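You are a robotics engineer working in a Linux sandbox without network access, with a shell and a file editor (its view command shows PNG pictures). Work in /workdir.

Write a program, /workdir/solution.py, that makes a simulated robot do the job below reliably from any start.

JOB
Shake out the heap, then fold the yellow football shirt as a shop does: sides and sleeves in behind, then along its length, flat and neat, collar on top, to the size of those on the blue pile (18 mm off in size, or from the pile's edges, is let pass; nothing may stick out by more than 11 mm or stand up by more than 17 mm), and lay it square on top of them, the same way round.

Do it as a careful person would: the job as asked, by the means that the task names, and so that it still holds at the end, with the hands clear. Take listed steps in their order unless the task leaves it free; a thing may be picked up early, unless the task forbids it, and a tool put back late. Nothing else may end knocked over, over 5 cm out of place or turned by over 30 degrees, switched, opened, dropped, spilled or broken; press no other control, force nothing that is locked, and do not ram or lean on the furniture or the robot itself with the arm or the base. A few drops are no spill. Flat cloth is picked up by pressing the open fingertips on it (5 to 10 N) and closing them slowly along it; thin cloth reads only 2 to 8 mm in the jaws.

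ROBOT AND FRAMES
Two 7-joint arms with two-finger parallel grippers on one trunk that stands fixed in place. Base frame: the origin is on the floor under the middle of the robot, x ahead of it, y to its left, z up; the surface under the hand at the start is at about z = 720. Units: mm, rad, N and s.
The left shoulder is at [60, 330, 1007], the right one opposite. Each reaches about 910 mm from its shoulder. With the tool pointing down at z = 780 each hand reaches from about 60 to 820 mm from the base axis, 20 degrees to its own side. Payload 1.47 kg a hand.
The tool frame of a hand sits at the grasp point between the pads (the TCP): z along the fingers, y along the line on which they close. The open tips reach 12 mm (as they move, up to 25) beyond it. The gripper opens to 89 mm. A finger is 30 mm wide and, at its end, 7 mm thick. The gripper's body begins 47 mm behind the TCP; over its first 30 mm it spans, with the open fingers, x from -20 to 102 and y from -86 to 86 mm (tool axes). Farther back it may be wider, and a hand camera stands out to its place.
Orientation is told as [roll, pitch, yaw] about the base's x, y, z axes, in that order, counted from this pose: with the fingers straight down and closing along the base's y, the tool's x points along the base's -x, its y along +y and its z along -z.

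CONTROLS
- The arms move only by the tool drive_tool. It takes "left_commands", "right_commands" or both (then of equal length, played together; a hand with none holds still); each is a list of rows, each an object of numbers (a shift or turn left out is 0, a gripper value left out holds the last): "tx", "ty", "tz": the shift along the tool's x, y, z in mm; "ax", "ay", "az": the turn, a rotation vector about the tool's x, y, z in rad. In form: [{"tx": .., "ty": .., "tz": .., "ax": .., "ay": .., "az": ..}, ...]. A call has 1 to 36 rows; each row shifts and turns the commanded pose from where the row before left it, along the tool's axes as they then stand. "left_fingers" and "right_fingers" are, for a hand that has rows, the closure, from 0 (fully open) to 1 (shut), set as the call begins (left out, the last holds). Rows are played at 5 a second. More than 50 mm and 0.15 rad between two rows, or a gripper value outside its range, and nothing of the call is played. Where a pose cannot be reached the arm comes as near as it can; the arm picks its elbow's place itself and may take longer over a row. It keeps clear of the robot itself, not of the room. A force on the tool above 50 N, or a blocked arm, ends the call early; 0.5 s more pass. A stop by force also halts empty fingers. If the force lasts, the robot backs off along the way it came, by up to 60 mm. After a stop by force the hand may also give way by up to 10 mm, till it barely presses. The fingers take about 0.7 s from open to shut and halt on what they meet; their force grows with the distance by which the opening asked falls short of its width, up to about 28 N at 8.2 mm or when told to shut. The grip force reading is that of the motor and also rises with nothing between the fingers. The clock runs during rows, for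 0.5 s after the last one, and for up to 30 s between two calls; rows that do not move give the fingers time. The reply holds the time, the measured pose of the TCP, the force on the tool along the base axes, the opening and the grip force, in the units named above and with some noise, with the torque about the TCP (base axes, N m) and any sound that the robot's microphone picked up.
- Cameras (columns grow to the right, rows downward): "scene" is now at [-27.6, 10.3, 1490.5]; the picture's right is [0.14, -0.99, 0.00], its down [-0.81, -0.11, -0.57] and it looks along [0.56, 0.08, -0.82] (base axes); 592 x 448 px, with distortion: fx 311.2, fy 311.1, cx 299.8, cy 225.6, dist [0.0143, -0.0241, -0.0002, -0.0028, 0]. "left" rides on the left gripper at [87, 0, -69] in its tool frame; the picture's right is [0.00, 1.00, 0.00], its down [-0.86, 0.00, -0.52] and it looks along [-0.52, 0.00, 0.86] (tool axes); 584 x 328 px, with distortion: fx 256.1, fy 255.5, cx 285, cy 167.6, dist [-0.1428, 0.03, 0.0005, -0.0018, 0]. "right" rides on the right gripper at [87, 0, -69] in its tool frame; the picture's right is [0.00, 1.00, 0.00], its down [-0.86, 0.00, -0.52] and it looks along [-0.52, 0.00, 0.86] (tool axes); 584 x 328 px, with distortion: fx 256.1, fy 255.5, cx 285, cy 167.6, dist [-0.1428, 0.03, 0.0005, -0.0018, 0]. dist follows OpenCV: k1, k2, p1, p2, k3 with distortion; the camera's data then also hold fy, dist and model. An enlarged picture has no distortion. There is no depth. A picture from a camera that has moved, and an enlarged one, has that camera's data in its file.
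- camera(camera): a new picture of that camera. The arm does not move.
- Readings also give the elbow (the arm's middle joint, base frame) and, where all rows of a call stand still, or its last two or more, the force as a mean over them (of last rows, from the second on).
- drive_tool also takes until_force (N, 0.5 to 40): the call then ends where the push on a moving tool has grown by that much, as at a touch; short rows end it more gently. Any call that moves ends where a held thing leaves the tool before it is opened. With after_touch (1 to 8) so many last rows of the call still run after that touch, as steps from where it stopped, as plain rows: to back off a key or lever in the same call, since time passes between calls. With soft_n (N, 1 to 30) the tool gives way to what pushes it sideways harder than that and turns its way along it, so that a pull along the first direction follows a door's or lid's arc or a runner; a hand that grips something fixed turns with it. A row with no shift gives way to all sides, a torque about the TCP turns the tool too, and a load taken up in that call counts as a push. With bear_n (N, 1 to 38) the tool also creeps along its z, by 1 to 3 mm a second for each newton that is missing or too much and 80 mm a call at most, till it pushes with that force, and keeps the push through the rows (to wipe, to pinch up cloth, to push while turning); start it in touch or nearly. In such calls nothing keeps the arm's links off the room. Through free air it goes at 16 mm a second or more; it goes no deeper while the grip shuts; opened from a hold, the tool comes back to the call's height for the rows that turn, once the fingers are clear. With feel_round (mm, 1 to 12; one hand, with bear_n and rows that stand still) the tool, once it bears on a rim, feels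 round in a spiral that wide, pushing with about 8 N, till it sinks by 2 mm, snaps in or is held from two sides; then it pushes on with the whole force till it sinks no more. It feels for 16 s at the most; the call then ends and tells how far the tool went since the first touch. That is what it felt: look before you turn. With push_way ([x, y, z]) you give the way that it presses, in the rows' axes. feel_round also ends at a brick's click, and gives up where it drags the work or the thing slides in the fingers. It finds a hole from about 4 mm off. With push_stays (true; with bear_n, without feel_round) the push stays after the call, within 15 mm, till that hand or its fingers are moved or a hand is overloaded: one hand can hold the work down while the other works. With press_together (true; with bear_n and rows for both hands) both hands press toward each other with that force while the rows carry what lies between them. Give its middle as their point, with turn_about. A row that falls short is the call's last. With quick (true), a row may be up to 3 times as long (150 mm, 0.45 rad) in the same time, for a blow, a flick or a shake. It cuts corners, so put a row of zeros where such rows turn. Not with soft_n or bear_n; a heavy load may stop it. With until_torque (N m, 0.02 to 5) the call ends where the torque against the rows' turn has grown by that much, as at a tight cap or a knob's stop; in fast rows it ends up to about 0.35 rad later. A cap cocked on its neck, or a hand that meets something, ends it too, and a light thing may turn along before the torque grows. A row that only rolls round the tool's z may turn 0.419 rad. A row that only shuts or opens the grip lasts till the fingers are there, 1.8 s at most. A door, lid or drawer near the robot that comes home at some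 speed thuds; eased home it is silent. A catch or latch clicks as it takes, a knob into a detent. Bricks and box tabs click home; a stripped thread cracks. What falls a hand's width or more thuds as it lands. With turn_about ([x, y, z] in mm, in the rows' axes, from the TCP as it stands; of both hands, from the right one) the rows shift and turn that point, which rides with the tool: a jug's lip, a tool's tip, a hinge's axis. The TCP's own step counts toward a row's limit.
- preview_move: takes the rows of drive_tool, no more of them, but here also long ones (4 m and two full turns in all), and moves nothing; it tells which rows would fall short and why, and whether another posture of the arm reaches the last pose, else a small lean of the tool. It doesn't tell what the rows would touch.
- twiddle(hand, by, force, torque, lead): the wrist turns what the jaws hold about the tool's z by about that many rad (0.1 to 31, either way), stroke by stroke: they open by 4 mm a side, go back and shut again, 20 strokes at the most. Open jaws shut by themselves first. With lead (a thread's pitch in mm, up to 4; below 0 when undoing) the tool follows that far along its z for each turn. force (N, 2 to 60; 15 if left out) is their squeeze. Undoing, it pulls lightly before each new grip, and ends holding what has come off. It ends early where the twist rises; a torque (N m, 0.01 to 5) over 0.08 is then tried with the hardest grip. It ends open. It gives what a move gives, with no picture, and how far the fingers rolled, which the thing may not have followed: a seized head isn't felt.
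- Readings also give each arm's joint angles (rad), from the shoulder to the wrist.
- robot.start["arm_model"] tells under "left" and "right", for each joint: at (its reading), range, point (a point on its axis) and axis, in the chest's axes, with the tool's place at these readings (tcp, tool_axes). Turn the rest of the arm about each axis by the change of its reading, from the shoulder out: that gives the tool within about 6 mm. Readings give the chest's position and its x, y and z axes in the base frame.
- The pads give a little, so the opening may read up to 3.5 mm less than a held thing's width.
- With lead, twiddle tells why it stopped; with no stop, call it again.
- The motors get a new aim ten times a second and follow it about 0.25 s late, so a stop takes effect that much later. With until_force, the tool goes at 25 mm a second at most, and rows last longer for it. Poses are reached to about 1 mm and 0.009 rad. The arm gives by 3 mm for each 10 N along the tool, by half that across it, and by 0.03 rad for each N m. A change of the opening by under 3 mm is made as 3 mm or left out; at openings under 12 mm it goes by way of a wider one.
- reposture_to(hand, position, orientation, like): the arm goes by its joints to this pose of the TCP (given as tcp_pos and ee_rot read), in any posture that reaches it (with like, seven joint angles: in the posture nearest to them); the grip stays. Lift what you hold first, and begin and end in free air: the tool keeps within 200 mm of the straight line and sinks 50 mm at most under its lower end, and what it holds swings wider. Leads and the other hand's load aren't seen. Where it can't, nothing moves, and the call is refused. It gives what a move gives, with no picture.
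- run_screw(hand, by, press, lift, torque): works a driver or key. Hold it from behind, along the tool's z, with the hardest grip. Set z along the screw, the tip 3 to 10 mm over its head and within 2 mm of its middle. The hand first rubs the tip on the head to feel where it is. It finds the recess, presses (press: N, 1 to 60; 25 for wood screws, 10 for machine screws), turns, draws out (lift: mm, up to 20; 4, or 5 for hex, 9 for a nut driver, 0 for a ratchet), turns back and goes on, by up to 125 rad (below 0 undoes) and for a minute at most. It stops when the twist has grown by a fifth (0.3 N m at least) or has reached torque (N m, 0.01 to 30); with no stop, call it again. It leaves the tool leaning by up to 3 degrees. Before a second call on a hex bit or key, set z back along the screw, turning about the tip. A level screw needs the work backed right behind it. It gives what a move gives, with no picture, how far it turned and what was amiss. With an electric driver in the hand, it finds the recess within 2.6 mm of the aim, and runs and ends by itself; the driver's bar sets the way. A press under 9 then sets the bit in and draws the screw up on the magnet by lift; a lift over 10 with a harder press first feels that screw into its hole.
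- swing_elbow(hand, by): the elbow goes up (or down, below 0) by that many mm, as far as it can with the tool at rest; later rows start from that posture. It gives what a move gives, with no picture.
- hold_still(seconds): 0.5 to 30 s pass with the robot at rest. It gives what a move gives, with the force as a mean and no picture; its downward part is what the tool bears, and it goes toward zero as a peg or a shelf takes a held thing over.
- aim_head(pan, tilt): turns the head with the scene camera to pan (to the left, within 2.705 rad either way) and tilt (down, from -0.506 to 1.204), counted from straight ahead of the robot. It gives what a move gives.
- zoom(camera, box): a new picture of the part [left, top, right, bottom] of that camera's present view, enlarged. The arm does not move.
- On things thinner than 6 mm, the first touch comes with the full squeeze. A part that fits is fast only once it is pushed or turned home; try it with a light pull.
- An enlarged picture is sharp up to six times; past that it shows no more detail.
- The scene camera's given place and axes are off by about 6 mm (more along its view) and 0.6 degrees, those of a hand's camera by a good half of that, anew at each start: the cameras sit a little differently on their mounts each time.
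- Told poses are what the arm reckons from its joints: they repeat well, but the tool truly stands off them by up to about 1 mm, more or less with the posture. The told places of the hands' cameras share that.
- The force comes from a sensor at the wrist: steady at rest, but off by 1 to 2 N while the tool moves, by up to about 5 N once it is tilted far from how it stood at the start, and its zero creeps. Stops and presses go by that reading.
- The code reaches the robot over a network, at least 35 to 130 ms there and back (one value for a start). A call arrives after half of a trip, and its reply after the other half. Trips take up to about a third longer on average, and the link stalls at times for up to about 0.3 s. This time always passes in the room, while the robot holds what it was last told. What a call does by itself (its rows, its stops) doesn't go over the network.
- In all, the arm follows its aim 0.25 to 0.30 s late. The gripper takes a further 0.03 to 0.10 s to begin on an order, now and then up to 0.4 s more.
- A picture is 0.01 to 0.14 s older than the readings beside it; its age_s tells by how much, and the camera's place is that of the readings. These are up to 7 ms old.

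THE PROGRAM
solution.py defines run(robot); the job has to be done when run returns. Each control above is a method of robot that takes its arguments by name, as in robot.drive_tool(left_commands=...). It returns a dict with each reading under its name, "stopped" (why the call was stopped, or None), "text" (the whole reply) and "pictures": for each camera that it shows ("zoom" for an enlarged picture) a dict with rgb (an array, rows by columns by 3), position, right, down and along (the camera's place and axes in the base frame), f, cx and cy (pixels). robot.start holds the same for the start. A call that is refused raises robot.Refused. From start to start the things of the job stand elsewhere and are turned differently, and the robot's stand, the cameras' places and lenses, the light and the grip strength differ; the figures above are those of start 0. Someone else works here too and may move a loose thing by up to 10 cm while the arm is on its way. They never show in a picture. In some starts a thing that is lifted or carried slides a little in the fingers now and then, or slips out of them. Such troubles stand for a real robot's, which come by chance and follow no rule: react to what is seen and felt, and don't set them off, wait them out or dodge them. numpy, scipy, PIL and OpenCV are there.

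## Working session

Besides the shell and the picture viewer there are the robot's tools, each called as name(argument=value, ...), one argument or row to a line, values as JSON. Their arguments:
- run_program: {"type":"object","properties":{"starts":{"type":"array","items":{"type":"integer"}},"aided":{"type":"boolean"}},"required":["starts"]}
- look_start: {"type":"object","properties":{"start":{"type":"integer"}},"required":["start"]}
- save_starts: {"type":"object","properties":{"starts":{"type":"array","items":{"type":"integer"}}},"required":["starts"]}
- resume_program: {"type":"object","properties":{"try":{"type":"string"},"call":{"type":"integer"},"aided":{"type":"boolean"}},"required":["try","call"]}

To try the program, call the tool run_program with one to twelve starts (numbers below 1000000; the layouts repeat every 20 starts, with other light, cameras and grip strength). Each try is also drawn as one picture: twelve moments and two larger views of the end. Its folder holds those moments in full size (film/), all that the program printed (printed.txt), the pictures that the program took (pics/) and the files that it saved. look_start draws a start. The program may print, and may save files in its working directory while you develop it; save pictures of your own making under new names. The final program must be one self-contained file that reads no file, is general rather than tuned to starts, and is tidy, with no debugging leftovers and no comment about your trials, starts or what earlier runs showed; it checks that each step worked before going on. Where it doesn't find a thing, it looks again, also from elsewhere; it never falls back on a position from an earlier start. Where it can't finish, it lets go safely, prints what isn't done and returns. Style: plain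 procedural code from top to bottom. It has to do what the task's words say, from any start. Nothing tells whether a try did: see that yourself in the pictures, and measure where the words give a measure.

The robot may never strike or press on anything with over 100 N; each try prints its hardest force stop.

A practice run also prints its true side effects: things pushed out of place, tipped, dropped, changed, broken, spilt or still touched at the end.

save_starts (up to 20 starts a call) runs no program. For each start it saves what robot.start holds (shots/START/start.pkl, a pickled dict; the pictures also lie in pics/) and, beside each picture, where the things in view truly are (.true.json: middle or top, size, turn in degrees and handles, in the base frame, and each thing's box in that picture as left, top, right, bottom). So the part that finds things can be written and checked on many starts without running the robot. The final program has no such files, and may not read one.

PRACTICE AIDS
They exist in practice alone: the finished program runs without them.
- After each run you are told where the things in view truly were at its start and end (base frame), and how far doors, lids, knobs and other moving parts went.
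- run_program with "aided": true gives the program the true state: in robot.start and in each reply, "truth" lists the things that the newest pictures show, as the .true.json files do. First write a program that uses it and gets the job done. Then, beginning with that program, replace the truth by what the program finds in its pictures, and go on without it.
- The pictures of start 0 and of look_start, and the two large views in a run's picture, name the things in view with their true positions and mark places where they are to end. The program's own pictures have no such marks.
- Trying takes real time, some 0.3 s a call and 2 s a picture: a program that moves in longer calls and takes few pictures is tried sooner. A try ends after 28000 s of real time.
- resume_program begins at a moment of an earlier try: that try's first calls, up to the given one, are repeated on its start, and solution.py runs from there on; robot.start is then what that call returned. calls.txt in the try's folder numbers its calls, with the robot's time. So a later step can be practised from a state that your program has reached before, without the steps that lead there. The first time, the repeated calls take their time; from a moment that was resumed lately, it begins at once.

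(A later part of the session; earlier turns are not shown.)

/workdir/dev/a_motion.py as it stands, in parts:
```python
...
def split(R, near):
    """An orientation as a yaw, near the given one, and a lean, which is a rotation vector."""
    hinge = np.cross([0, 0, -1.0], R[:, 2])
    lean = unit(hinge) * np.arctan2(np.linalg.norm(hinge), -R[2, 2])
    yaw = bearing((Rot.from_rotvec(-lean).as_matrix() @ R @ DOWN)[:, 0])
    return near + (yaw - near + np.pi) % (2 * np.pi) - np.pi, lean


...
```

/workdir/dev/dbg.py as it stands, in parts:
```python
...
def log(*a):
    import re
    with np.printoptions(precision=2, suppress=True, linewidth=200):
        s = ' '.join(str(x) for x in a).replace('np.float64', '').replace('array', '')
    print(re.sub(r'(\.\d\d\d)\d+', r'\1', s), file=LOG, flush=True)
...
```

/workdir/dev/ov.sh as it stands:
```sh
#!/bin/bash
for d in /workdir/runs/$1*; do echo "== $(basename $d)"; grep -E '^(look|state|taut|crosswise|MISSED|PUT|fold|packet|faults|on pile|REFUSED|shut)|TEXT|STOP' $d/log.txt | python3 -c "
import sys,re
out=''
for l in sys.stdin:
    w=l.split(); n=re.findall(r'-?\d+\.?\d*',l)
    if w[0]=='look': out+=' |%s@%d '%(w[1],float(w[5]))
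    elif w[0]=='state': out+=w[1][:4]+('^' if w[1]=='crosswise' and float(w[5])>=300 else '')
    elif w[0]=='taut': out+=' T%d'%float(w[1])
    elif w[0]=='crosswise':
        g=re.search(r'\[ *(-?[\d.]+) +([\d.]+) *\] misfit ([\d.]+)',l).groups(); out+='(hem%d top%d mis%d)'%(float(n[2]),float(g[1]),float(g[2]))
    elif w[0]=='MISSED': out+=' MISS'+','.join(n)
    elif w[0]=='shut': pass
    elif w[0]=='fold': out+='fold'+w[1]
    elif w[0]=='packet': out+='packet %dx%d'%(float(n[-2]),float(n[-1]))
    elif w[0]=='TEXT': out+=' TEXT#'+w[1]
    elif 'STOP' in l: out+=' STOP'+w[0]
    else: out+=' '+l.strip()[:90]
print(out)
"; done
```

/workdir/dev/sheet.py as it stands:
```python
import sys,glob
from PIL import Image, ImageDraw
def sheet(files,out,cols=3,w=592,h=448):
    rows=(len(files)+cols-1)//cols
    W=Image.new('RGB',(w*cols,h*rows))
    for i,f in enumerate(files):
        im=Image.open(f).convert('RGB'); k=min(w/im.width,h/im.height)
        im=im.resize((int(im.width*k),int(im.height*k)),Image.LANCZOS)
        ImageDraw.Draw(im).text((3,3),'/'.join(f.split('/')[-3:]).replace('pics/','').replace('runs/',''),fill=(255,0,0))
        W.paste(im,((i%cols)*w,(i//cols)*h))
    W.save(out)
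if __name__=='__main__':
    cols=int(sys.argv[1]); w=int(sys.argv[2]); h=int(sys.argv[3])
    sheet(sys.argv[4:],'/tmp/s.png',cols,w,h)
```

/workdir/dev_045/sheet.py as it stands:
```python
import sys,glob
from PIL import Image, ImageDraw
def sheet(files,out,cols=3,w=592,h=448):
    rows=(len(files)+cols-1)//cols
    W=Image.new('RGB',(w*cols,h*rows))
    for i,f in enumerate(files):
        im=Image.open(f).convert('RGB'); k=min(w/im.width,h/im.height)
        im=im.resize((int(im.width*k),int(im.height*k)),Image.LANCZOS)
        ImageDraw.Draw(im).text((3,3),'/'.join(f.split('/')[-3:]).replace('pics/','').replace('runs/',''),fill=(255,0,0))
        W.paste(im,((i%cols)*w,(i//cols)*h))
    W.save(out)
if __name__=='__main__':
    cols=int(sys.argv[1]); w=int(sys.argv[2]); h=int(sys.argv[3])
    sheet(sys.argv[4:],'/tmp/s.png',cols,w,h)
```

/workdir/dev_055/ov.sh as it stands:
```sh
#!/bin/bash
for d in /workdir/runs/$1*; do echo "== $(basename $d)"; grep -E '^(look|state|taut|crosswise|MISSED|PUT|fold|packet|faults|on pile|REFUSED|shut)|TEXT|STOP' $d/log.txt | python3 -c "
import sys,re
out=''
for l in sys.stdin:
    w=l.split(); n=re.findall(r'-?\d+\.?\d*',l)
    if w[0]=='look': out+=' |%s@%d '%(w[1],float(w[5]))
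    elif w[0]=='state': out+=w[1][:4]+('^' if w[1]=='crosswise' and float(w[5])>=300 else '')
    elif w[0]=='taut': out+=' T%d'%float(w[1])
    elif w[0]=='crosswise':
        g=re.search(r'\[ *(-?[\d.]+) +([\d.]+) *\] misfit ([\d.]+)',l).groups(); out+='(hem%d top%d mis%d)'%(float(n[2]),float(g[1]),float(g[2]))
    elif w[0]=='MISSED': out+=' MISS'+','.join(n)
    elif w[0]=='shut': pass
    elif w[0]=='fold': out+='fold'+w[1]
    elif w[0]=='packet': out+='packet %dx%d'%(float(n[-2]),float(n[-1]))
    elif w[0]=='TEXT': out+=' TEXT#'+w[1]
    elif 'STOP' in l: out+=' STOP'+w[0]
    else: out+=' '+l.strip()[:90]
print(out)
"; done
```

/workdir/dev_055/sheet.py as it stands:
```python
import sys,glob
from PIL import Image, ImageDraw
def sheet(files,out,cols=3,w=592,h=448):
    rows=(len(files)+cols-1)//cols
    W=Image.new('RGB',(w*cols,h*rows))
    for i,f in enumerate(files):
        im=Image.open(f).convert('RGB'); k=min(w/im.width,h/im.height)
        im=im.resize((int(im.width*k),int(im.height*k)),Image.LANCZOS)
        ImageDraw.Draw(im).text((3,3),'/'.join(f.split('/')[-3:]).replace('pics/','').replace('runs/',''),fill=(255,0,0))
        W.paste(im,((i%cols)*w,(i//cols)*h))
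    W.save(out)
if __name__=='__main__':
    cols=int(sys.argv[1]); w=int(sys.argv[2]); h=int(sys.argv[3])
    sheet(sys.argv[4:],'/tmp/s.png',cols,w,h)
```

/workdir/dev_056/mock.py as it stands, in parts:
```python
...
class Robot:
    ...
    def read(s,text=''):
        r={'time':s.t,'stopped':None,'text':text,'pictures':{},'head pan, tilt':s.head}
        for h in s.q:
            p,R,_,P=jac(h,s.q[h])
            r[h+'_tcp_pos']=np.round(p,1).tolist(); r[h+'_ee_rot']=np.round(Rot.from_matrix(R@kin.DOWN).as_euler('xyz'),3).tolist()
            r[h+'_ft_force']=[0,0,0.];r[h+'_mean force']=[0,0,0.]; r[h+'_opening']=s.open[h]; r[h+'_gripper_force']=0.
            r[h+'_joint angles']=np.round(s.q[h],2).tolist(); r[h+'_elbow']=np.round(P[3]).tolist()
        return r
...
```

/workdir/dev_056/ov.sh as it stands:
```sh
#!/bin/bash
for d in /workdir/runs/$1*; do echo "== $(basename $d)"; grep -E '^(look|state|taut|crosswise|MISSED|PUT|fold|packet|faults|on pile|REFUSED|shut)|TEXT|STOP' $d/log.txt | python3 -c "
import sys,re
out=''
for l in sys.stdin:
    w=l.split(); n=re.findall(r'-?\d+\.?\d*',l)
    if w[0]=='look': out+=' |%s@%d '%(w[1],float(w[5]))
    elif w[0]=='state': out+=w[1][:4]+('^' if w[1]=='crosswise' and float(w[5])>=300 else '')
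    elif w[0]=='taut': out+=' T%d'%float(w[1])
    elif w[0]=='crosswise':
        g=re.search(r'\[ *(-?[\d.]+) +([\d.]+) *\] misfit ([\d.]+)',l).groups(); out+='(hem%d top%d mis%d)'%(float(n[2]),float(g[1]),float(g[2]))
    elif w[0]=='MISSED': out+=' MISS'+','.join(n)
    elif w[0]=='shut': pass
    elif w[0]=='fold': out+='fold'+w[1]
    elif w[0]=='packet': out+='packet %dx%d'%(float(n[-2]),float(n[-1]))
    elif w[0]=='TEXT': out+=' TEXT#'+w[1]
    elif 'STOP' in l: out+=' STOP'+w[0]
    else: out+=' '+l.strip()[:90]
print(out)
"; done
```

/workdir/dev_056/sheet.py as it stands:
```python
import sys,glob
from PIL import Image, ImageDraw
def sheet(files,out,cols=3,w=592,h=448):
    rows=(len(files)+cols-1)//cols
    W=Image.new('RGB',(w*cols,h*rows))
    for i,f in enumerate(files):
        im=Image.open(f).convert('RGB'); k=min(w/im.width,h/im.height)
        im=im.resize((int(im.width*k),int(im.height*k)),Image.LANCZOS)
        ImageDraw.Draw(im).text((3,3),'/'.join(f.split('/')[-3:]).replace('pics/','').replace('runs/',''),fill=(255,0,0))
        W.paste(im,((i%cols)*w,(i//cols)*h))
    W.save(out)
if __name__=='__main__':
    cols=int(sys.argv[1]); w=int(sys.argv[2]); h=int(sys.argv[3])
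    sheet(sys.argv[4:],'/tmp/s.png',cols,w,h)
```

```bash
cd /workdir/dev; ./ov.sh 056; ls /workdir/runs | tail -20; tail -3 /workdir/solution.py
```

```text
== 056_start60
 |1@6 heap |2@34 lift |3@59 draw T558 |4@96 away T524 |5@143 cros^(hem-66 top335 mis73) T564 |6@180 away T546 |7@229 cros(hem-54 top343 mis65) MISS0.0,4.3 |8@255 cros(hem-54 top343 mis66) MISS0.0,4.3 |9@280 cros(hem-54 top344 mis65) |10@304 cros(hem-53 top477 mis16) |11@307 fold1 MISS2.3,0.7 |12@327 fold1 |13@356 fold-1 |14@380  |15@414 packet 211x243 on pile [  3.23  -4.21   9.56 -13.24] bulge [5.13 3.04] strays -99.0 faults [] STOP#262 |16@497 
== 056_start61
 |1@7 heap |2@32 lift |3@56 draw T551 |4@98 away T564 |5@142 cros^(hem-20 top292 mis90) T564 |6@184 away T558 |7@229 cros(hem-40 top340 mis66) |8@255 cros(hem-37 top475 mis14) |9@259 fold1 MISS2.0,0.0 |10@280 fold1 |11@303 fold-1 |12@328  |13@364 packet 210x241 on pile [ 14.76 -14.99  14.06 -11.7 ] bulge [2.71 8.08] strays -99.0 faults [] STOP#242 |14@448 
== 056_start63
 |1@6 heap |2@37 lift |3@60 draw T564 |4@98 away TEXT#54 MISS33.5,33.5 TEXT#56 |5@113 away TEXT#61 MISS33.5,33.5 TEXT#63 |6@127 away TEXT#68 MISS33.5,33.5 TEXT#70 |7@140 away |8@169 draw T538 |9@207 away |10@237 draw T564 |11@271 away |12@299 draw T564 |13@337 away T523 |14@383 cros(hem-40 top322 mis78) MISS0.0,6.8 |15@409 cros(hem-40 top323 mis79) |16@433 cros(hem0 top444 mis24) T564 |17@469 away T545 |18@514 cros(hem-46 top336 mis70) |19@538 cros(hem-44 top471 mis20) T564 |20@576 away T550 |21@616 cros(hem-36 top336 mis68) |22@642 cros(hem-34 top471 mis18) |23@645 fold1 |24@669 fold-1 |25@694  |26@727 packet 224x250 on pile [ 7.47  5.63 -1.57  0.06] bulge [8.14 1.65] strays -99.0 faults [] STOP#435 |27@809 
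== 056_start65
 |1@7 heap |2@32 lift |3@59 draw MISS0.0,4.4 |4@81 draw MISS0.0,7.2 |5@104 draw |6@130 draw T491 |7@175 away |8@204 draw T564 |9@245 away T522 |10@292 cros(hem-40 top324 mis77) MISS0.0,2.1 |11@315 cros(hem-38 top326 mis75) MISS0.0,3.2 |12@341 cros(hem-37 top326 mis75) MISS0.0,2.1 |13@363 cros(hem-38 top330 mis72) T564 |14@404 away T533 |15@454 cros(hem-45 top332 mis70) |16@482 cros(hem-45 top473 mis12) |17@487 fold1 |18@510 fold-1 |19@536  |20@570 packet 211x247 on pile [16.58 -8.89 -2.87 12.69] bulge [2.83 8.18] strays -99.0 faults [] STOP#334 |21@657 
== 056_start66
 |1@7 heap |2@35 lift |3@67 draw T556 |4@110 away |5@142 draw T564 |6@183 away |7@208 draw T550 |8@245 away T533 |9@287 cros^(hem-13 top285 mis93) T552 |10@325 away T546 |11@375 cros(hem-42 top342 mis65) |12@404 cros(hem-41 top479 mis14) |13@408 fold1 REFUSED it found no way there; nothing moved |14@433 fold-1 |15@461  |16@498 packet 203x253 on pile [-4.91 -7.22 -9.48  7.89] bulge [1.3  3.11] strays -99.0 faults [] STOP#301 |17@586 
== 056_start67
 |1@7 heap |2@33 lift |3@59 draw T493 |4@101 away |5@127 draw T558 |6@169 away |7@192 draw T564 |8@231 away T550 |9@272 cros(hem-49 top345 mis65) |10@297 cros(hem-48 top473 mis12) |11@301 fold1 |12@326 fold-1 |13@353  |14@385 packet 203x250 on pile [  9.84 -12.8    8.43 -14.81] bulge [4.26 8.38] strays -99.0 faults [] STOP#254 |15@472 
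== 056_start69
 |1@7 heap |2@36 lift |3@67 draw T564 |4@105 away |5@131 draw T545 |6@167 away T558 |7@206 cros(hem5 top258 mis104) T564 |8@242 away T543 |9@283 cros(hem-27 top311 mis83) MISS0.0,6.0 |10@309 cros(hem-23 top312 mis83) MISS0.8,4.3 |11@332 cros(hem-23 top310 mis84) |12@356 cros(hem-20 top473 mis10) |13@360 fold1 REFUSED it found no way there; nothing moved |14@386 fold-1 |15@411  |16@446 packet 226x256 TEXT#253 TEXT#257 PUT DOWN [7.6, 6.5] [([ 731.74, -315.71, 1007.68]), ([ 744.38, -456.69, 1000.79])] TEXT#258 |17@484  STOP#269 |18@514 heap |19@543 lift |20@567 draw T535 |21@605 away |22@633 draw T490 |23@671 away |24@697 draw T555 |25@736 away T558 |26@779 cros^(hem-1 top268 mis100) T564 |27@820 away T550 |28@865 cros(hem-24 top294 mis90) MISS0.0,3.1
== 056_start70
 |1@7 heap |2@34 lift |3@57 draw T564 |4@96 away T550 |5@140 cros^(hem-27 top315 mis78) T564 |6@178 away T538 |7@222 cros(hem-46 top344 mis64) MISS0.0,4.1 |8@245 cros(hem-46 top351 mis61) MISS0.0,6.4 |9@268 cros(hem-46 top353 mis60) MISS0.0,2.3 |10@289 cros(hem-46 top365 mis53) T564 |11@329 away T542 |12@370 cros(hem-32 top328 mis72) MISS0.0,4.1 |13@390 cros(hem-31 top334 mis69) MISS0.0,6.1 |14@415 cros(hem-31 top336 mis68) MISS0.0,3.2 |15@437 cros(hem-31 top342 mis65) T564 |16@472 away T550 |17@517 cros(hem-34 top332 mis70) MISS0.0,2.3 |18@537 cros(hem-32 top337 mis68) |19@563 cros(hem-31 top477 mis14) |20@566 fold1 |21@589 fold-1 |22@618  |23@654 packet 205x249 on pile [ -4.7   -2.06 -22.46  19.76] bulge [4.12 2.14] strays -12.638 faults ["its edges aren't those of the pile"] |24@710  STOP#392 |25@740 heap |26@764 lift |27@794 draw T444 |28@827 away |29@851 draw STOP#480 PUT DOWN [2.9, 0.0] [([ 485.,  430., 1167.]), ([ 486.25, -108.29, 1168.1 ])]
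== 056_start73
 |1@7 heap |2@32 lift |3@56 draw T558 |4@93 away |5@121 draw TEXT#68 MISS33.9,33.6 TEXT#70 |6@134 draw TEXT#75 MISS33.6,33.6 TEXT#77 |7@148 draw |8@179 draw T563 |9@216 away T544 |10@262 cros^(hem-36 top315 mis78) T564 |11@298 away T525 |12@340 cros(hem-48 top338 mis67) MISS0.0,2.7 |13@360 cros(hem-47 top337 mis68) |14@384 cros(hem-36 top466 mis8) |15@388 fold1 |16@414 fold-1 |17@445  |18@480 packet 201x237 on pile [ 4.32 -8.2   4.86 -4.66] bulge [1.93 9.42] strays -99.0 faults [] STOP#304 |19@564 
== 056_start74
 |1@7 heap |2@29 lift |3@59 draw T510 |4@91 away |5@116 draw T514 |6@154 away |7@178 draw T557 |8@216 away T550 |9@258 cros(hem-43 top335 mis69) |10@288 cros(hem-42 top471 mis14) |11@291 fold1 |12@317 fold-1 |13@347  |14@382 packet 215x255 on pile [ 4.75  9.22 -5.28  5.46] bulge [4.92 1.79] strays -99.0 faults [] STOP#254 |15@474 
== 056_start78
 |1@7 heap |2@31 lift |3@55 draw T542 |4@87 away T550 |5@129 cros^(hem-7 top290 mis91) STOP#80 MISS2.8,2.8 |6@149 cros^(hem-8 top287 mis91) T564 |7@191 away T531 |8@236 cros(hem-46 top336 mis69) MISS0.0,6.0 |9@259 cros(hem-44 top336 mis69) |10@283 cros(hem-40 top472 mis12) |11@286 fold1 |12@307 fold-1 |13@331  |14@364 packet 215x241 on pile [-1.78  2.37 -4.32  6.14] bulge [2.82 3.24] strays -99.0 faults [] STOP#254 |15@447 
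== 056_start79
 |1@6 heap |2@32 lift |3@56 draw T558 |4@91 away T558 |5@131 cros^(hem-17 top294 mis89) T564 |6@169 away T538 |7@212 cros(hem-54 top331 mis73) |8@237 cros(hem-38 top457 mis15) |9@241 fold1 |10@268 fold-1 MISS2.3,0.0 |11@289 fold-1 |12@316  |13@349 packet 222x235 on pile [-1.5   8.28  4.88 -2.96] bulge [2.1  6.34] strays -99.0 faults [] STOP#237 |14@433 
056_start63
056_start65
056_start66
056_start67
056_start69
056_start70
056_start73
056_start74
056_start78
056_start79
057_start60
057_start61
057_start65
057_start66
057_start67
057_start69
057_start70
057_start73
057_start74
057_start78
        release(["left"], c)
    raise SystemError('experiment')
VS=[{}, {'n':9}, {'steps':[0.77,0.84,0.91,1]}, {'tilt':-0.08}, {'yaw':-1.2,'tilt':0,'depth':10}]
```

resume_program(
  try="056_start65",
  call=147,
  aided=true,
)

```text
start 65: the program crashed; ended at 315 s after 22 calls; force stops 0; side effects: kit shirt is still touched; picture: runs/058_start65/film.png
truly, at the start (base frame, mm): yellow football shirt middle [469.0, 70.0, 755.0], its own corners (two of the hem, then the upper outer ends) [[388.0, 74.0, 722.0], [464.0, 93.0, 721.0], [486.0, -28.0, 721.0], [408.0, 143.0, 723.0]], the middle of its top edge [560.0, 17.0, 721.0], 17% lying open; folded blue shirt middle [530.0, -375.0, 751.0], turned -88.0 degrees; folded blue shirt middle [528.0, -382.0, 730.0], turned -91.0 degrees
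truly, at the end (base frame, mm): yellow football shirt middle [500.0, 159.0, 729.0], its own corners (two of the hem, then the upper outer ends) [[675.0, -29.0, 722.0], [325.0, -39.0, 732.0], [245.0, 207.0, 727.0], [725.0, 237.0, 741.0]], the middle of its top edge [518.0, 273.0, 732.0], 62% lying open; leaflet middle [874.0, 410.0, 853.0], turned -89.0 degrees; folded blue shirt middle [530.0, -375.0, 751.0], turned -88.0 degrees; folded blue shirt middle [528.0, -382.0, 730.0], turned -91.0 degrees
Traceback (most recent call last):
  File "solution.py", line 969, in run
    raise SystemError('experiment')
SystemError: experiment
```

```bash
cd /workdir/runs/058_start65; grep VARIANT log.txt; ls; python3 ../../dev/sheet.py 3 500 325 p*_[abc].png; ls /tmp/*.png
```

```text
VARIANT {} 0.0 0.0
VARIANT {'n': 9} 2.5 2.5
calls.txt
film
film.png
k01.npz
log.txt
m01.png
p0_a.png
p0_b.png
p0_c.png
p1_a.png
p1_b.png
p1_c.png
pics
printed.txt
solution.py
v01.png
/tmp/all0.png
/tmp/all1.png
/tmp/half.png
/tmp/j.png
/tmp/o.png
/tmp/s.png
/tmp/s1.png
/tmp/s2.png
```

View /tmp/s.png

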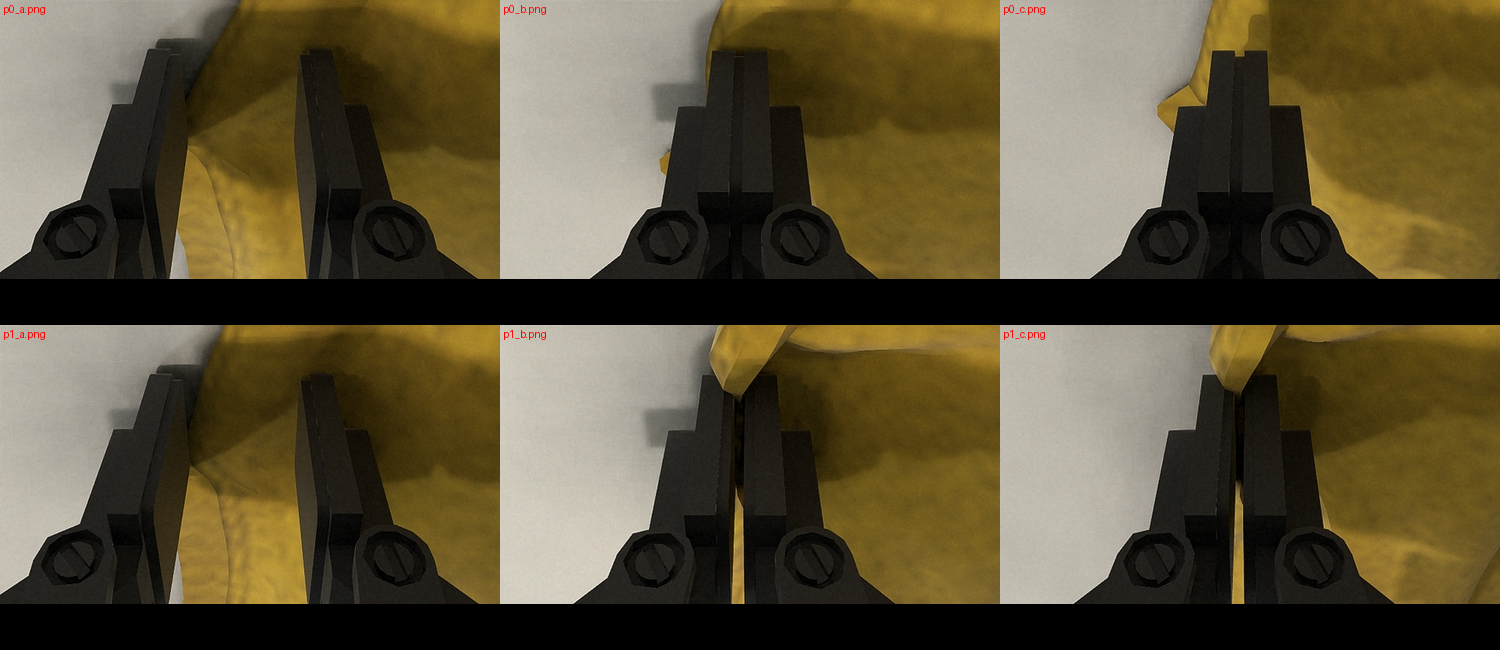

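```bash
cd /workdir/runs/058_start65; cat log.txt | cut -c1-220
```

```text
  #1 t=293.6 r=1393 reposture_to {'hand': 'right', 'like': [0.3, -0.49, 0, 2.15, 0, 1.47, -1.3], 'position': [(380.0), (-230.0), (1086.0)], 'orientation': [(0.0), (0.0), (-1.570)]} 
        r [380.5, -230.0, 1086.4] [0.002, -0.002, -1.567] F [-0.4, 0.3, 0.2] o 33.6 q [0.3, -0.482, 0.003, 2.155, 0.0, 1.466, -1.271] e [-24.9, -356.0, 1291.1]
  #2 t=294.5 r=1394 reposture_to {'hand': 'left', 'like': [0.2, -0.2, 0, 1.26, -0.08, 1.72, 0.18], 'position': [(470.084), (270.0), (1330.423)], 'orientation': [(0.0), (0.349), (3.141)]} 
        l [470.2, 269.7, 1330.6] [0.0, 0.351, 3.141] F [0.2, 0.2, -0.2] o 88.7 q [0.122, -0.192, 0.047, 1.262, -0.051, 1.724, 0.155] e [56.2, 327.8, 1304.8]
  #3 t=295.6 r=1395 drive_tool {'left_fingers': 0.0, 'left_commands': 2} 
        l [470.2, 269.7, 1330.6] [0.0, 0.351, 3.141] F [0.2, 0.0, -0.1] o 88.7 q [0.122, -0.192, 0.047, 1.262, -0.051, 1.724, 0.155] e [56.2, 327.8, 1304.8]
  #4 zoom {'camera': 'left', 'box': [120, 10, 470, 260]}
        truth [[675.0, -27.0, 722.0], [325.0, -43.0, 732.0], [238.0, 208.0, 727.0], [731.0, 214.0, 739.0]] neck [510.0, 269.0, 722.0] open 0.62 top 755.0
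look 1 call 4 t 295.6
  #5 t=298.6 r=1400 drive_tool {'left_fingers': 0.7, 'left_commands': 6, 'quick': True} 
        l [588.1, 257.2, 805.1] [0.078, -0.002, -3.122] F [0.3, -0.3, -0.4] o 26.8 q [0.15, 0.422, -0.038, 1.984, 0.141, 0.731, 0.028] e [226.0, 306.9, 1253.0]
  #6 t=299.7 r=1403 drive_tool {'left_commands': 2} 
        l [588.4, 257.0, 754.8] [0.078, 0.001, -3.123] F [0.2, -0.1, 0.0] o 26.8 q [0.143, 0.525, -0.026, 1.995, 0.159, 0.616, 0.01] e [251.0, 303.9, 1234.0]
  #7 t=301.1 r=1414 drive_tool {'left_commands': 4, 'bear_n': 6} 
        l [588.8, 256.5, 747.3] [0.078, 0.001, -3.123] F [-0.6, 0.5, 3.8] o 26.8 q [0.143, 0.545, -0.024, 1.991, 0.161, 0.599, 0.009] e [255.1, 303.1, 1230.0]
  #8 zoom {'camera': 'left', 'box': [185, 170, 385, 300]}
        truth [[675.0, -27.0, 722.0], [325.0, -43.0, 732.0], [238.0, 208.0, 727.0], [731.0, 215.0, 739.0]] neck [512.0, 269.0, 723.0] open 0.62 top 754.0
  #9 t=303.3 r=1431 drive_tool {'left_fingers': 1.0, 'left_commands': 2, 'bear_n': 6} 
        l [589.7, 256.5, 745.6] [0.078, 0.001, -3.121] F [-0.8, 0.1, 5.4] o 0.0 q [0.141, 0.552, -0.024, 1.986, 0.161, 0.599, 0.009] e [256.1, 303.0, 1229.0]
  #10 zoom {'camera': 'left', 'box': [185, 170, 385, 300]}
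        truth [[675.0, -27.0, 722.0], [325.0, -43.0, 732.0], [239.0, 208.0, 727.0], [731.0, 216.0, 739.0]] neck [512.0, 268.0, 722.0] open 0.62 top 753.0
  #11 t=304.5 r=1440 drive_tool {'left_commands': 1} 
        l [588.4, 255.0, 763.8] [-0.002, 0.0, -3.121] F [0.9, 0.0, 0.2] o 0.0 q [0.225, 0.513, -0.086, 1.981, 0.068, 0.651, 0.115] e [246.2, 292.1, 1236.9]
VARIANT {} 0.0 0.0
  #12 zoom {'camera': 'left', 'box': [185, 170, 385, 300]}
        truth [[675.0, -27.0, 722.0], [325.0, -43.0, 732.0], [239.0, 208.0, 727.0], [730.0, 216.0, 739.0]] neck [511.0, 269.0, 722.0] open 0.62 top 753.0
  #13 t=306.1 r=1445 drive_tool {'left_fingers': 0.7, 'left_commands': 1} 
        l [588.6, 254.6, 763.9] [-0.002, 0.0, -3.121] F [0.2, -0.1, -0.1] o 26.8 q [0.225, 0.513, -0.086, 1.979, 0.068, 0.653, 0.117] e [246.0, 292.0, 1236.1]
  #14 t=307.3 r=1448 drive_tool {'left_commands': 2} 
        l [587.7, 254.4, 854.0] [0.002, -0.002, -3.121] F [0.0, -0.1, -0.1] o 26.8 q [0.23, 0.342, -0.096, 1.941, 0.045, 0.86, 0.131] e [205.0, 301.1, 1264.8]
  #15 t=308.5 r=1449 drive_tool {'left_fingers': 0.7, 'left_commands': 2, 'quick': True} 
        l [586.9, 257.4, 801.5] [0.078, -0.003, -3.114] F [0.4, 0.2, -0.6] o 26.8 q [0.175, 0.426, -0.065, 1.99, 0.159, 0.726, 0.024] e [227.1, 304.1, 1252.0]
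  #16 t=309.6 r=1453 drive_tool {'left_commands': 2} 
        l [586.7, 257.2, 750.5] [0.078, -0.003, -3.114] F [0.1, -0.1, -0.2] o 26.8 q [0.164, 0.534, -0.049, 1.995, 0.182, 0.613, 0.003] e [251.9, 301.0, 1233.0]
  #17 t=311.1 r=1463 drive_tool {'left_commands': 4, 'bear_n': 9} 
        l [588.9, 256.4, 746.3] [0.075, 0.0, -3.112] F [-1.6, 1.2, 9.3] o 27.2 q [0.168, 0.548, -0.051, 1.99, 0.178, 0.6, 0.009] e [254.9, 300.0, 1229.9]
  #18 zoom {'camera': 'left', 'box': [185, 170, 385, 300]}
        truth [[675.0, -27.0, 722.0], [325.0, -43.0, 732.0], [239.0, 208.0, 727.0], [730.0, 217.0, 739.0]] neck [512.0, 271.0, 722.0] open 0.62 top 753.0
  #19 t=313.3 r=1480 drive_tool {'left_fingers': 1.0, 'left_commands': 2, 'bear_n': 9} 
        l [589.5, 255.5, 745.8] [0.082, 0.007, -3.123] F [-1.5, -0.2, 9.0] o 2.5 q [0.161, 0.548, -0.042, 1.993, 0.183, 0.59, -0.009] e [254.9, 301.1, 1230.0]
  #20 zoom {'camera': 'left', 'box': [185, 170, 385, 300]}
        truth [[675.0, -28.0, 722.0], [325.0, -39.0, 732.0], [245.0, 207.0, 727.0], [729.0, 229.0, 738.0]] neck [518.0, 272.0, 723.0] open 0.61 top 756.0
  #21 t=314.6 r=1491 drive_tool {'left_commands': 1} 
        l [587.4, 254.1, 762.6] [0.002, -0.007, -3.115] F [0.1, -0.2, -0.2] o 2.5 q [0.244, 0.518, -0.106, 1.979, 0.093, 0.656, 0.105] e [246.2, 289.1, 1236.0]
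VARIANT {'n': 9} 2.5 2.5
  #22 zoom {'camera': 'left', 'box': [185, 170, 385, 300]}
        truth [[675.0, -29.0, 722.0], [325.0, -39.0, 732.0], [245.0, 207.0, 727.0], [725.0, 237.0, 741.0]] neck [518.0, 273.0, 732.0] open 0.62 top 756.0
```

```bash
cd /workdir/runs; python3 - <<'E'
import re,glob,numpy as np
rows=[]
for d in sorted(glob.glob('056_*')):
    L=open(d+'/log.txt').read().split('\n')
    state=''
    for i,l in enumerate(L):
        if l.startswith(('state','fold','strip','packet')): state=' '.join(l.split()[:2])[:11]
        if "'bear_n': 6" in l and 'fingers' not in l:
            hs=[]; j=i+1
            while L[j].startswith('        ') : 
                m=re.match(r' +([lr]) \[(.*?)\] \[.*?\] F \[(.*?)\] o ([\d.]+)',L[j])
                if m: hs.append((m[1],eval(m[2]),eval(m[3])))
                j+=1
            j+=1; k=0
            while L[j].startswith('        '):
                m=re.match(r' +([lr]) \[(.*?)\] \[.*?\] F \[(.*?)\] o ([\d.]+)',L[j])
                if m:
                    rows.append((d,state,m[1],hs[k][2][2],eval(m[3])[2],float(m[4]),hs[k][1][2],eval(m[2])[2])); k+=1
                j+=1
miss=[r for r in rows if r[5]<1]; ok=[r for r in rows if r[5]>=1]
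print(len(miss),len(ok))
for r in miss: print(r)
for nm,R in (('miss',miss),('ok',ok)):
    print(nm, np.percentile([r[3] for r in R],[5,25,50,75,95]), np.percentile([r[4] for r in R],[5,25,50,75,95]))
for r in ok:
    if r[1].startswith('state cross') and r[2]=='l': print('ok',r)
E
```

```text
22 347
('056_start60', 'state cross', 'l', 2.7, 6.9, 0.0, 749.1, 746.9)
('056_start60', 'state cross', 'l', 4.1, 6.7, 0.0, 748.9, 747.0)
('056_start61', 'fold 1', 'r', 5.3, 6.4, 0.0, 747.3, 746.6)
('056_start63', 'state cross', 'l', 3.0, 6.0, 0.0, 752.4, 750.4)
('056_start65', 'state drawn', 'l', 7.1, 5.8, 0.0, 747.9, 747.7)
('056_start65', 'state drawn', 'l', 5.4, 6.0, 0.0, 748.5, 748.1)
('056_start65', 'state cross', 'l', 2.0, 5.6, 0.0, 747.1, 745.6)
('056_start65', 'state cross', 'l', 3.2, 5.4, 0.0, 747.3, 745.8)
('056_start65', 'state cross', 'l', 1.1, 5.5, 0.0, 746.8, 745.4)
('056_start69', 'state cross', 'l', 3.8, 6.0, 0.0, 750.2, 749.7)
('056_start69', 'state cross', 'l', 5.0, 5.8, 0.8, 749.7, 749.7)
('056_start69', 'state cross', 'l', 3.4, 5.3, 0.0, 750.2, 749.1)
('056_start70', 'state cross', 'l', 1.8, 5.8, 0.0, 746.8, 746.4)
('056_start70', 'state cross', 'l', 4.7, 5.9, 0.0, 747.5, 746.3)
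('056_start70', 'state cross', 'l', 0.3, 6.1, 0.0, 747.8, 745.8)
('056_start70', 'state cross', 'l', 2.0, 6.0, 0.0, 748.6, 747.2)
('056_start70', 'state cross', 'l', 3.8, 7.3, 0.0, 748.3, 746.8)
('056_start70', 'state cross', 'l', 0.9, 5.8, 0.0, 747.6, 746.2)
('056_start70', 'state cross', 'l', 1.9, 5.4, 0.0, 748.2, 746.7)
('056_start73', 'state cross', 'l', 3.5, 5.5, 0.0, 748.4, 746.9)
('056_start78', 'state cross', 'l', 3.7, 7.0, 0.0, 748.8, 747.0)
('056_start79', 'fold -1', 'r', 5.5, 5.6, 0.0, 747.2, 746.8)
miss [0.91  2.    3.45  4.55  5.495] [5.4   5.6   5.85  6.075 6.995]
ok [0.9 2.5 4.  4.9 6.1] [5.1  5.65 6.   6.3  7.1 ]
ok ('056_start60', 'state cross', 'l', 0.9, 6.2, 2.3, 751.6, 751.2)
ok ('056_start60', 'state cross', 'l', 3.6, 6.8, 2.0, 748.6, 747.1)
ok ('056_start61', 'state cross', 'l', 5.3, 4.7, 2.0, 752.0, 751.7)
ok ('056_start61', 'state cross', 'l', 5.3, 6.8, 2.7, 747.6, 746.8)
ok ('056_start63', 'state cross', 'l', 3.4, 6.3, 3.2, 750.9, 751.6)
ok ('056_start63', 'state cross', 'l', 6.2, 6.1, 6.8, 745.5, 746.1)
ok ('056_start63', 'state cross', 'l', 3.1, 5.5, 2.3, 749.3, 748.0)
ok ('056_start63', 'state cross', 'l', 3.4, 5.9, 4.4, 746.7, 746.6)
ok ('056_start63', 'state cross', 'l', 1.5, 5.6, 2.3, 747.8, 746.4)
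ok ('056_start65', 'state cross', 'l', 2.7, 6.3, 6.1, 744.8, 744.9)
ok ('056_start65', 'state cross', 'l', 1.9, 5.9, 2.5, 747.5, 745.9)
ok ('056_start66', 'state cross', 'l', 0.6, 6.6, 3.5, 750.7, 749.4)
ok ('056_start66', 'state cross', 'l', 1.6, 5.3, 2.4, 747.7, 747.0)
ok ('056_start67', 'state cross', 'l', 3.0, 5.5, 2.0, 747.3, 746.3)
ok ('056_start69', 'state cross', 'l', 6.0, 5.9, 4.3, 746.0, 746.6)
ok ('056_start69', 'state cross', 'l', 3.0, 7.1, 1.9, 748.8, 747.7)
ok ('056_start69', 'state cross', 'l', 1.5, 6.7, 1.9, 750.4, 748.8)
ok ('056_start70', 'state cross', 'l', 1.1, 6.5, 4.9, 751.0, 750.1)
ok ('056_start70', 'state cross', 'l', 5.4, 5.7, 4.3, 747.6, 747.6)
ok ('056_start70', 'state cross', 'l', 5.7, 5.6, 3.5, 746.3, 746.7)
ok ('056_start70', 'state cross', 'l', 5.5, 5.7, 1.2, 748.0, 746.7)
ok ('056_start73', 'state cross', 'l', 6.2, 5.5, 2.4, 751.2, 751.1)
ok ('056_start73', 'state cross', 'l', 4.6, 6.3, 2.1, 747.9, 747.2)
ok ('056_start74', 'state cross', 'l', 2.2, 5.4, 2.0, 748.5, 747.1)
ok ('056_start78', 'state cross', 'l', 0.7, 6.2, 2.8, 750.9, 749.6)
ok ('056_start78', 'state cross', 'l', 4.3, 6.3, 4.4, 750.0, 749.9)
ok ('056_start78', 'state cross', 'l', 5.2, 4.9, 1.6, 748.4, 747.0)
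ok ('056_start79', 'state cross', 'l', 1.8, 6.0, 4.3, 750.3, 749.9)
ok ('056_start79', 'state cross', 'l', 3.5, 6.2, 2.0, 752.7, 750.7)
```

```bash
cd /workdir/dev; cat mock.py mockall.py mockcal.py; cat judge.py
```

```text
"""Kinematic stand-in for the robot: checks row limits and joint limits, renders a flat picture of the table."""
import sys, os, copy, pickle, importlib.util
import numpy as np, cv2
from PIL import Image
from scipy.spatial.transform import Rotation as Rot
import kin
class Refused(Exception): pass
def jac(h,q):
    m=kin.D['arm_model'][h]; R=np.eye(3); t=np.zeros(3); P=[];A=[]
    for i in range(7):
        p=np.array(m['point'][i]); a=np.array(m['axis'][i]); a=a/np.linalg.norm(a)
        P.append(R@p+t); A.append(R@a)
        Q=kin.rotm(a,q[i]-m['at'][i]); t=t+R@(p-Q@p); R=R@Q
    e=R@np.array(m['tcp'])+t
    J=np.array([np.r_[np.cross(a,e-p),200*a] for p,a in zip(P,A)]).T
    E=Rot.from_matrix(R@np.array(m['tool_axes']).T).as_matrix()
    return e+[0,0,1007],E,J,np.array(P)+[0,0,1007]
class Robot:
    Refused=Refused
    def __init__(s,start,tex):
        s.start=pickle.load(open(f'/workdir/shots/{start}/start.pkl','rb'))
        s.q={h:np.array(s.start[h+'_joint angles']) for h in ('left','right')}
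        s.cmd={h:jac(h,s.q[h])[:2] for h in s.q}; s.open={h:88.8 for h in s.q}; s.t=0; s.tex=tex; s.k=0; s.n=0
        s.head=s.start['head pan, tilt']
    def read(s,text=''):
        r={'time':s.t,'stopped':None,'text':text,'pictures':{},'head pan, tilt':s.head}
        for h in s.q:
            p,R,_,P=jac(h,s.q[h])
            r[h+'_tcp_pos']=np.round(p,1).tolist(); r[h+'_ee_rot']=np.round(Rot.from_matrix(R@kin.DOWN).as_euler('xyz'),3).tolist()
            r[h+'_ft_force']=[0,0,0.];r[h+'_mean force']=[0,0,0.]; r[h+'_opening']=s.open[h]; r[h+'_gripper_force']=0.
            r[h+'_joint angles']=np.round(s.q[h],2).tolist(); r[h+'_elbow']=np.round(P[3]).tolist()
        return r
    def solve(s,h,p,R):
        q=s.q[h].copy(); rg=np.array(kin.D['arm_model'][h]['range'])
        for it in range(25):
            e,E,J,P=jac(h,q); err=np.r_[p-e,200*Rot.from_matrix(R@E.T).as_rotvec()]
            if np.linalg.norm(err)<0.2: break
            q=np.clip(q+J.T@np.linalg.solve(J@J.T+20*np.eye(6),err),rg[:,0],rg[:,1])
        dq=np.abs(q-s.q[h]).max(); s.q[h]=q
        msg=''
        if np.linalg.norm(err)>3: msg+=f' {h} SHORT {np.linalg.norm(err):.0f} at {np.round(p)} q {np.round(q,2)}'
        if h=='right' and P[2:,1].min()<-480: msg+=f' right arm near WALL {np.round(P[2:,1].min())}'
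        if dq>0.6: msg+=f' {h} FAST joint {dq:.2f} at {np.round(p)}'
        return msg
    def drive_tool(s,quick=False,**a):
        s.n+=1; n=0; out=''
        for h in s.q:
            rows=a.get(h+'_commands')
            if not rows: continue
            n=len(rows); assert n<=36
            if h+'_fingers' in a:
                assert 0<=a[h+'_fingers']<=1
                s.open[h]=max(4.0,88.8*(1-a[h+'_fingers']))
            p,R=s.cmd[h]; first=''
            for r in rows:
                t=np.array([r.get(k,0) for k in('tx','ty','tz')]); w=np.array([r.get(k,0) for k in('ax','ay','az')])
                k=3 if quick else 1
                if np.linalg.norm(t)>50*k or np.linalg.norm(w)>0.15*k: raise Refused(f'row too long {t} {w}')
                p=p+R@t; R=R@Rot.from_rotvec(w).as_matrix()
                m=s.solve(h,p,R); first=first or m
            out+=first
            s.cmd[h]=jac(h,s.q[h])[:2] if first else (p,R)
        s.t+=0.2*n+0.6
        if out: print('call',s.n,out)
        r=s.read()
        if 'bear_n' in a:
            for h in s.q: r[h+'_ft_force']=[0,0,a['bear_n']]
        return r
    def reposture_to(s,hand,position,orientation,like=None):
        s.n+=1; R=Rot.from_euler('xyz',orientation).as_matrix()@kin.DOWN
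        q,e=kin.ik(hand,np.array(position,float),R,np.array(like if like is not None else s.q[hand]))
        if e>2: raise Refused('unreachable')
        s.q[hand]=q; s.cmd[hand]=jac(hand,q)[:2]; s.t+=2
        return s.read()
    def hold_still(s,seconds): s.n+=1; s.t+=seconds; return s.read()
    def swing_elbow(s,hand,by): s.n+=1; return s.read()
    def aim_head(s,pan,tilt): s.n+=1; s.t+=1; return s.read()
    def picture(s,camera):
        pic=dict(s.start['pictures'][camera]); H,W=pic['rgb'].shape[:2]
        if camera!='scene':
            p,R=jac(camera,s.q[camera])[:2]
            pic.update(position=p+R@[87,0,-69],right=R@[0,1,0],down=R@[-.856,0,-.517],along=R@[-.517,0,.856])
        pic['dist']=np.zeros(5)
        return pic,H,W
    def render(s,pic,H,W):
        v,u=np.mgrid[:H,:W]
        d=pic['along']+((u-pic['cx'])/pic['f'])[...,None]*pic['right']+((v-pic['cy'])/pic.get('fy',pic['f']))[...,None]*pic['down']
        P=pic['position']+d*((724-pic['position'][2])/np.minimum(d[...,2],-1e-3))[...,None]
        tex=s.tex[min(max(s.k-1,0),len(s.tex)-1)]; c=2.0*400/tex.shape[0]
        pic['rgb']=cv2.remap(tex,((720-P[...,1])/c).astype(np.float32),((900-P[...,0])/c).astype(np.float32),cv2.INTER_LINEAR,borderValue=(150,150,150))
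        return pic
    def camera(s,camera):
        s.n+=1; s.k+=1
        return {'stopped':None,'text':'taken','pictures':{camera:s.render(*s.picture(camera))}}
    def zoom(s,camera,box):
        s.n+=1; pic,H,W=s.picture(camera); l,t,r,b=box
        assert 0<=l<r<=W and 0<=t<b<=H,box
        k=min(W/(r-l),H/(b-t))
        pic.update(f=pic['f']*k,cx=(pic['cx']-(l+r)/2)*k+W/2,cy=(pic['cy']-(t+b)/2)*k+H/2); pic.pop('fy'); pic.pop('dist')
        return {'stopped':None,'text':'taken','pictures':{'zoom':s.render(pic,H,W)}}
if __name__=='__main__':
    tex=[np.array(Image.open(f).convert('RGB')) for f in sys.argv[2:]]
    os.system('rm -rf /tmp/mock; mkdir -p /tmp/mock'); os.chdir('/tmp/mock')
    spec=importlib.util.spec_from_file_location('sol','/workdir/solution.py'); m=importlib.util.module_from_spec(spec); spec.loader.exec_module(m)
    r=Robot(int(sys.argv[1]),tex); m.run(r); print('done',r.n,'calls',round(r.t),'s')
import sys; sys.path.insert(0,'/workdir/dev')
import mock, numpy as np, os, importlib.util
from PIL import Image
R='/workdir/runs/040_start17/'
tex=[np.array(Image.open(R+'v%02d.png'%k).convert('RGB')) for k in (1,2,2,3,3,7,8,10,11,12,13,14,14)]
os.system('rm -rf /tmp/mock; mkdir -p /tmp/mock'); os.chdir('/tmp/mock')
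spec=importlib.util.spec_from_file_location('sol','/workdir/solution.py'); m=importlib.util.module_from_spec(spec); spec.loader.exec_module(m)
r=mock.Robot(0,tex)
look=m.look; n=[0]
def look2(*a,**k):
    n[0]+=1; r.tex=[tex[min(n[0]-1,len(tex)-1)]]; return look(*a,**k)
m.look=look2
m.find_pile=lambda: (np.array([float(sys.argv[1]),float(sys.argv[2])]), m.heading(np.radians(float(sys.argv[3]))))
m.run(r); print('done',r.n,r.t)
import sys; sys.path.insert(0,'/workdir/dev')
import mock, numpy as np, os, importlib.util
from PIL import Image
t=np.array(Image.open('/workdir/runs/056_start69/v01.png').convert('RGB')); t[t.sum(-1)==0]=150
t[130:250,490:600]=(20,30,110)
os.system('rm -rf /tmp/mock; mkdir -p /tmp/mock'); os.chdir('/tmp/mock')
spec=importlib.util.spec_from_file_location('sol','/workdir/solution.py'); m=importlib.util.module_from_spec(spec); spec.loader.exec_module(m)
r=mock.Robot(0,[t]); m.S['blue']={'yaw':-90,'centre':[0,0,0]}
m.run(r); print('done',r.n,r.t)
"""Height map and footprint of the packet on the pile, from the pictures in end.pkl."""
import sys, glob, pickle
exec(open('/workdir/dev/a_motion.py').read()); exec(open('/workdir/dev/b_vision.py').read())
from PIL import Image
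def judge(f):
    d = f.replace('/end', '').replace('.pkl', '')
    pile, blue, truth, pics = pickle.load(open(f, 'rb'))
    if blue is not None:
        yaw = np.radians(blue['yaw']); a = heading((yaw + np.pi / 2 + np.pi / 2) % np.pi - np.pi / 2)
        tp = (np.array(blue['centre'][:2]), a)
    else: tp = pile
    V, U = np.meshgrid(np.arange(170, -170, -1.0), np.arange(-160, 160, 1.0), indexing='ij')
    XY = pile[0] + U[..., None] * across(pile[1]) + V[..., None] * pile[1]
    zs = np.arange(745, 836, 1.5); score = []; views = []
    def yellow(v): return (v[..., 2] < 0.26 * (v[..., 0] + v[..., 1])) & (v[..., 0] > 12)
    for z in zs:
        ims = [sample(p, np.dstack([XY, np.full(U.shape, z)])) for p in pics]
        hp = []
        for im in ims:
            g = np.log(im[..., :2].sum(-1) + 8); g = g - cv2.GaussianBlur(g, (0, 0), 3.0)
            hp.append(g / np.sqrt(cv2.GaussianBlur(g * g, (0, 0), 4) + 1e-6))
        score.append(cv2.GaussianBlur(sum(hp[i] * hp[j] for i in range(len(hp)) for j in range(i)), (0, 0), 5))
        views.append(ims)
    k = np.argmax(score, 0); H = ndimage.median_filter(zs[k], 7)
    # footprint: what is yellow in every view at some height between the pile's top and the packet's
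    foot = np.zeros(U.shape, bool)
    for z, ims in zip(zs, views):
        if 765 <= z <= 782: foot |= np.all([yellow(im) | (im.sum(-1) == 0) for im in ims], 0) & yellow(ims[0])
    foot = largest(ndimage.binary_opening(foot, iterations=2))
    inner = ndimage.binary_erosion(foot, iterations=9)
    if inner.sum() < 5000: print(d, 'no packet'); return np.zeros((340, 640, 3), np.uint8)
    core = ndimage.binary_erosion(foot, iterations=14)
    idx = ndimage.distance_transform_edt(~core, return_distances=False, return_indices=True)
    He = np.maximum(cv2.GaussianBlur(H[tuple(idx)], (0, 0), 6) - 10, 763)
    ims = [sample(p, np.dstack([XY, He])) for p in pics]
    foot = largest(ndimage.binary_opening(np.all([yellow(im) | (im.sum(-1) == 0) for im in ims], 0) & yellow(ims[0]), iterations=2))
    inner = ndimage.binary_erosion(foot, iterations=7)
    u, v = U[foot], V[foot]
    med = np.median(H[inner]); top = np.percentile(H[inner], 99.7)
    L = np.array([(U[i][foot[i]].min(), U[i][foot[i]].max()) for i in range(len(U)) if foot[i].any() and abs(V[i, 0]) < 90])
    E = np.array([(V[:, j][foot[:, j]].min(), V[:, j][foot[:, j]].max()) for j in range(U.shape[1]) if foot[:, j].any() and abs(U[0, j]) < 85])
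    (c, a), w, l = fit_box(np.column_stack([v, -u]), heading(0))
    off = local(tp, pile[0]); 
    text = ['%s  %.0f x %.0f  turn %.1f' % (d.split('/')[-1], np.ptp(u) + 1, np.ptp(v) + 1, np.degrees(bearing(a))),
            'L %+.0f R %+.0f near %+.0f far %+.0f' % (-u.min() - 107.5, u.max() - 107.5, -v.min() - 122, v.max() - 122),
            'out L %.0f R %.0f n %.0f  z med %.0f top %.0f%s' % (np.median(L[:, 0]) - u.min(), u.max() - np.median(L[:, 1]), np.median(E[:, 0]) - v.min(), med, top, ' true %.0f' % truth['top_z'] if truth else ''),
            'pile est off u %.0f v %.0f %.1f' % (*off, np.degrees(bearing(pile[1]) - bearing(tp[1])))]
    print(' | '.join(text))
    im = ims[0]; im = np.clip(im * 200 / np.percentile(im[..., 0], 90), 0, 255).astype(np.uint8).copy()
    hm = cv2.applyColorMap(np.clip((H - 765) * 5, 0, 255).astype(np.uint8), cv2.COLORMAP_JET)[..., ::-1].copy(); hm[~foot] = 0
    for q in (im, hm): cv2.rectangle(q, (160 - 107, 170 - 122), (160 + 107, 170 + 122), (255, 255, 255) if q is hm else (0, 0, 255), 1)
    out = np.hstack([im, hm])
    cv2.putText(out, text[0], (3, 14), 0, 0.5, (255, 0, 0), 1); cv2.putText(out, text[1], (325, 14), 0, 0.5, (255, 255, 255), 1); cv2.putText(out, text[2], (325, 334), 0, 0.42, (255, 255, 255), 1)
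    return out
outs = [judge(f) for a in sys.argv[1:] for f in sorted(glob.glob('/workdir/runs/' + a + '*/end*.pkl'))]
while len(outs) % 3 and len(outs) > 3: outs.append(outs[0] * 0)
Image.fromarray(np.vstack([np.hstack(outs[i:i + 3]) for i in range(0, len(outs), 3)])).save('/tmp/s.png')
```

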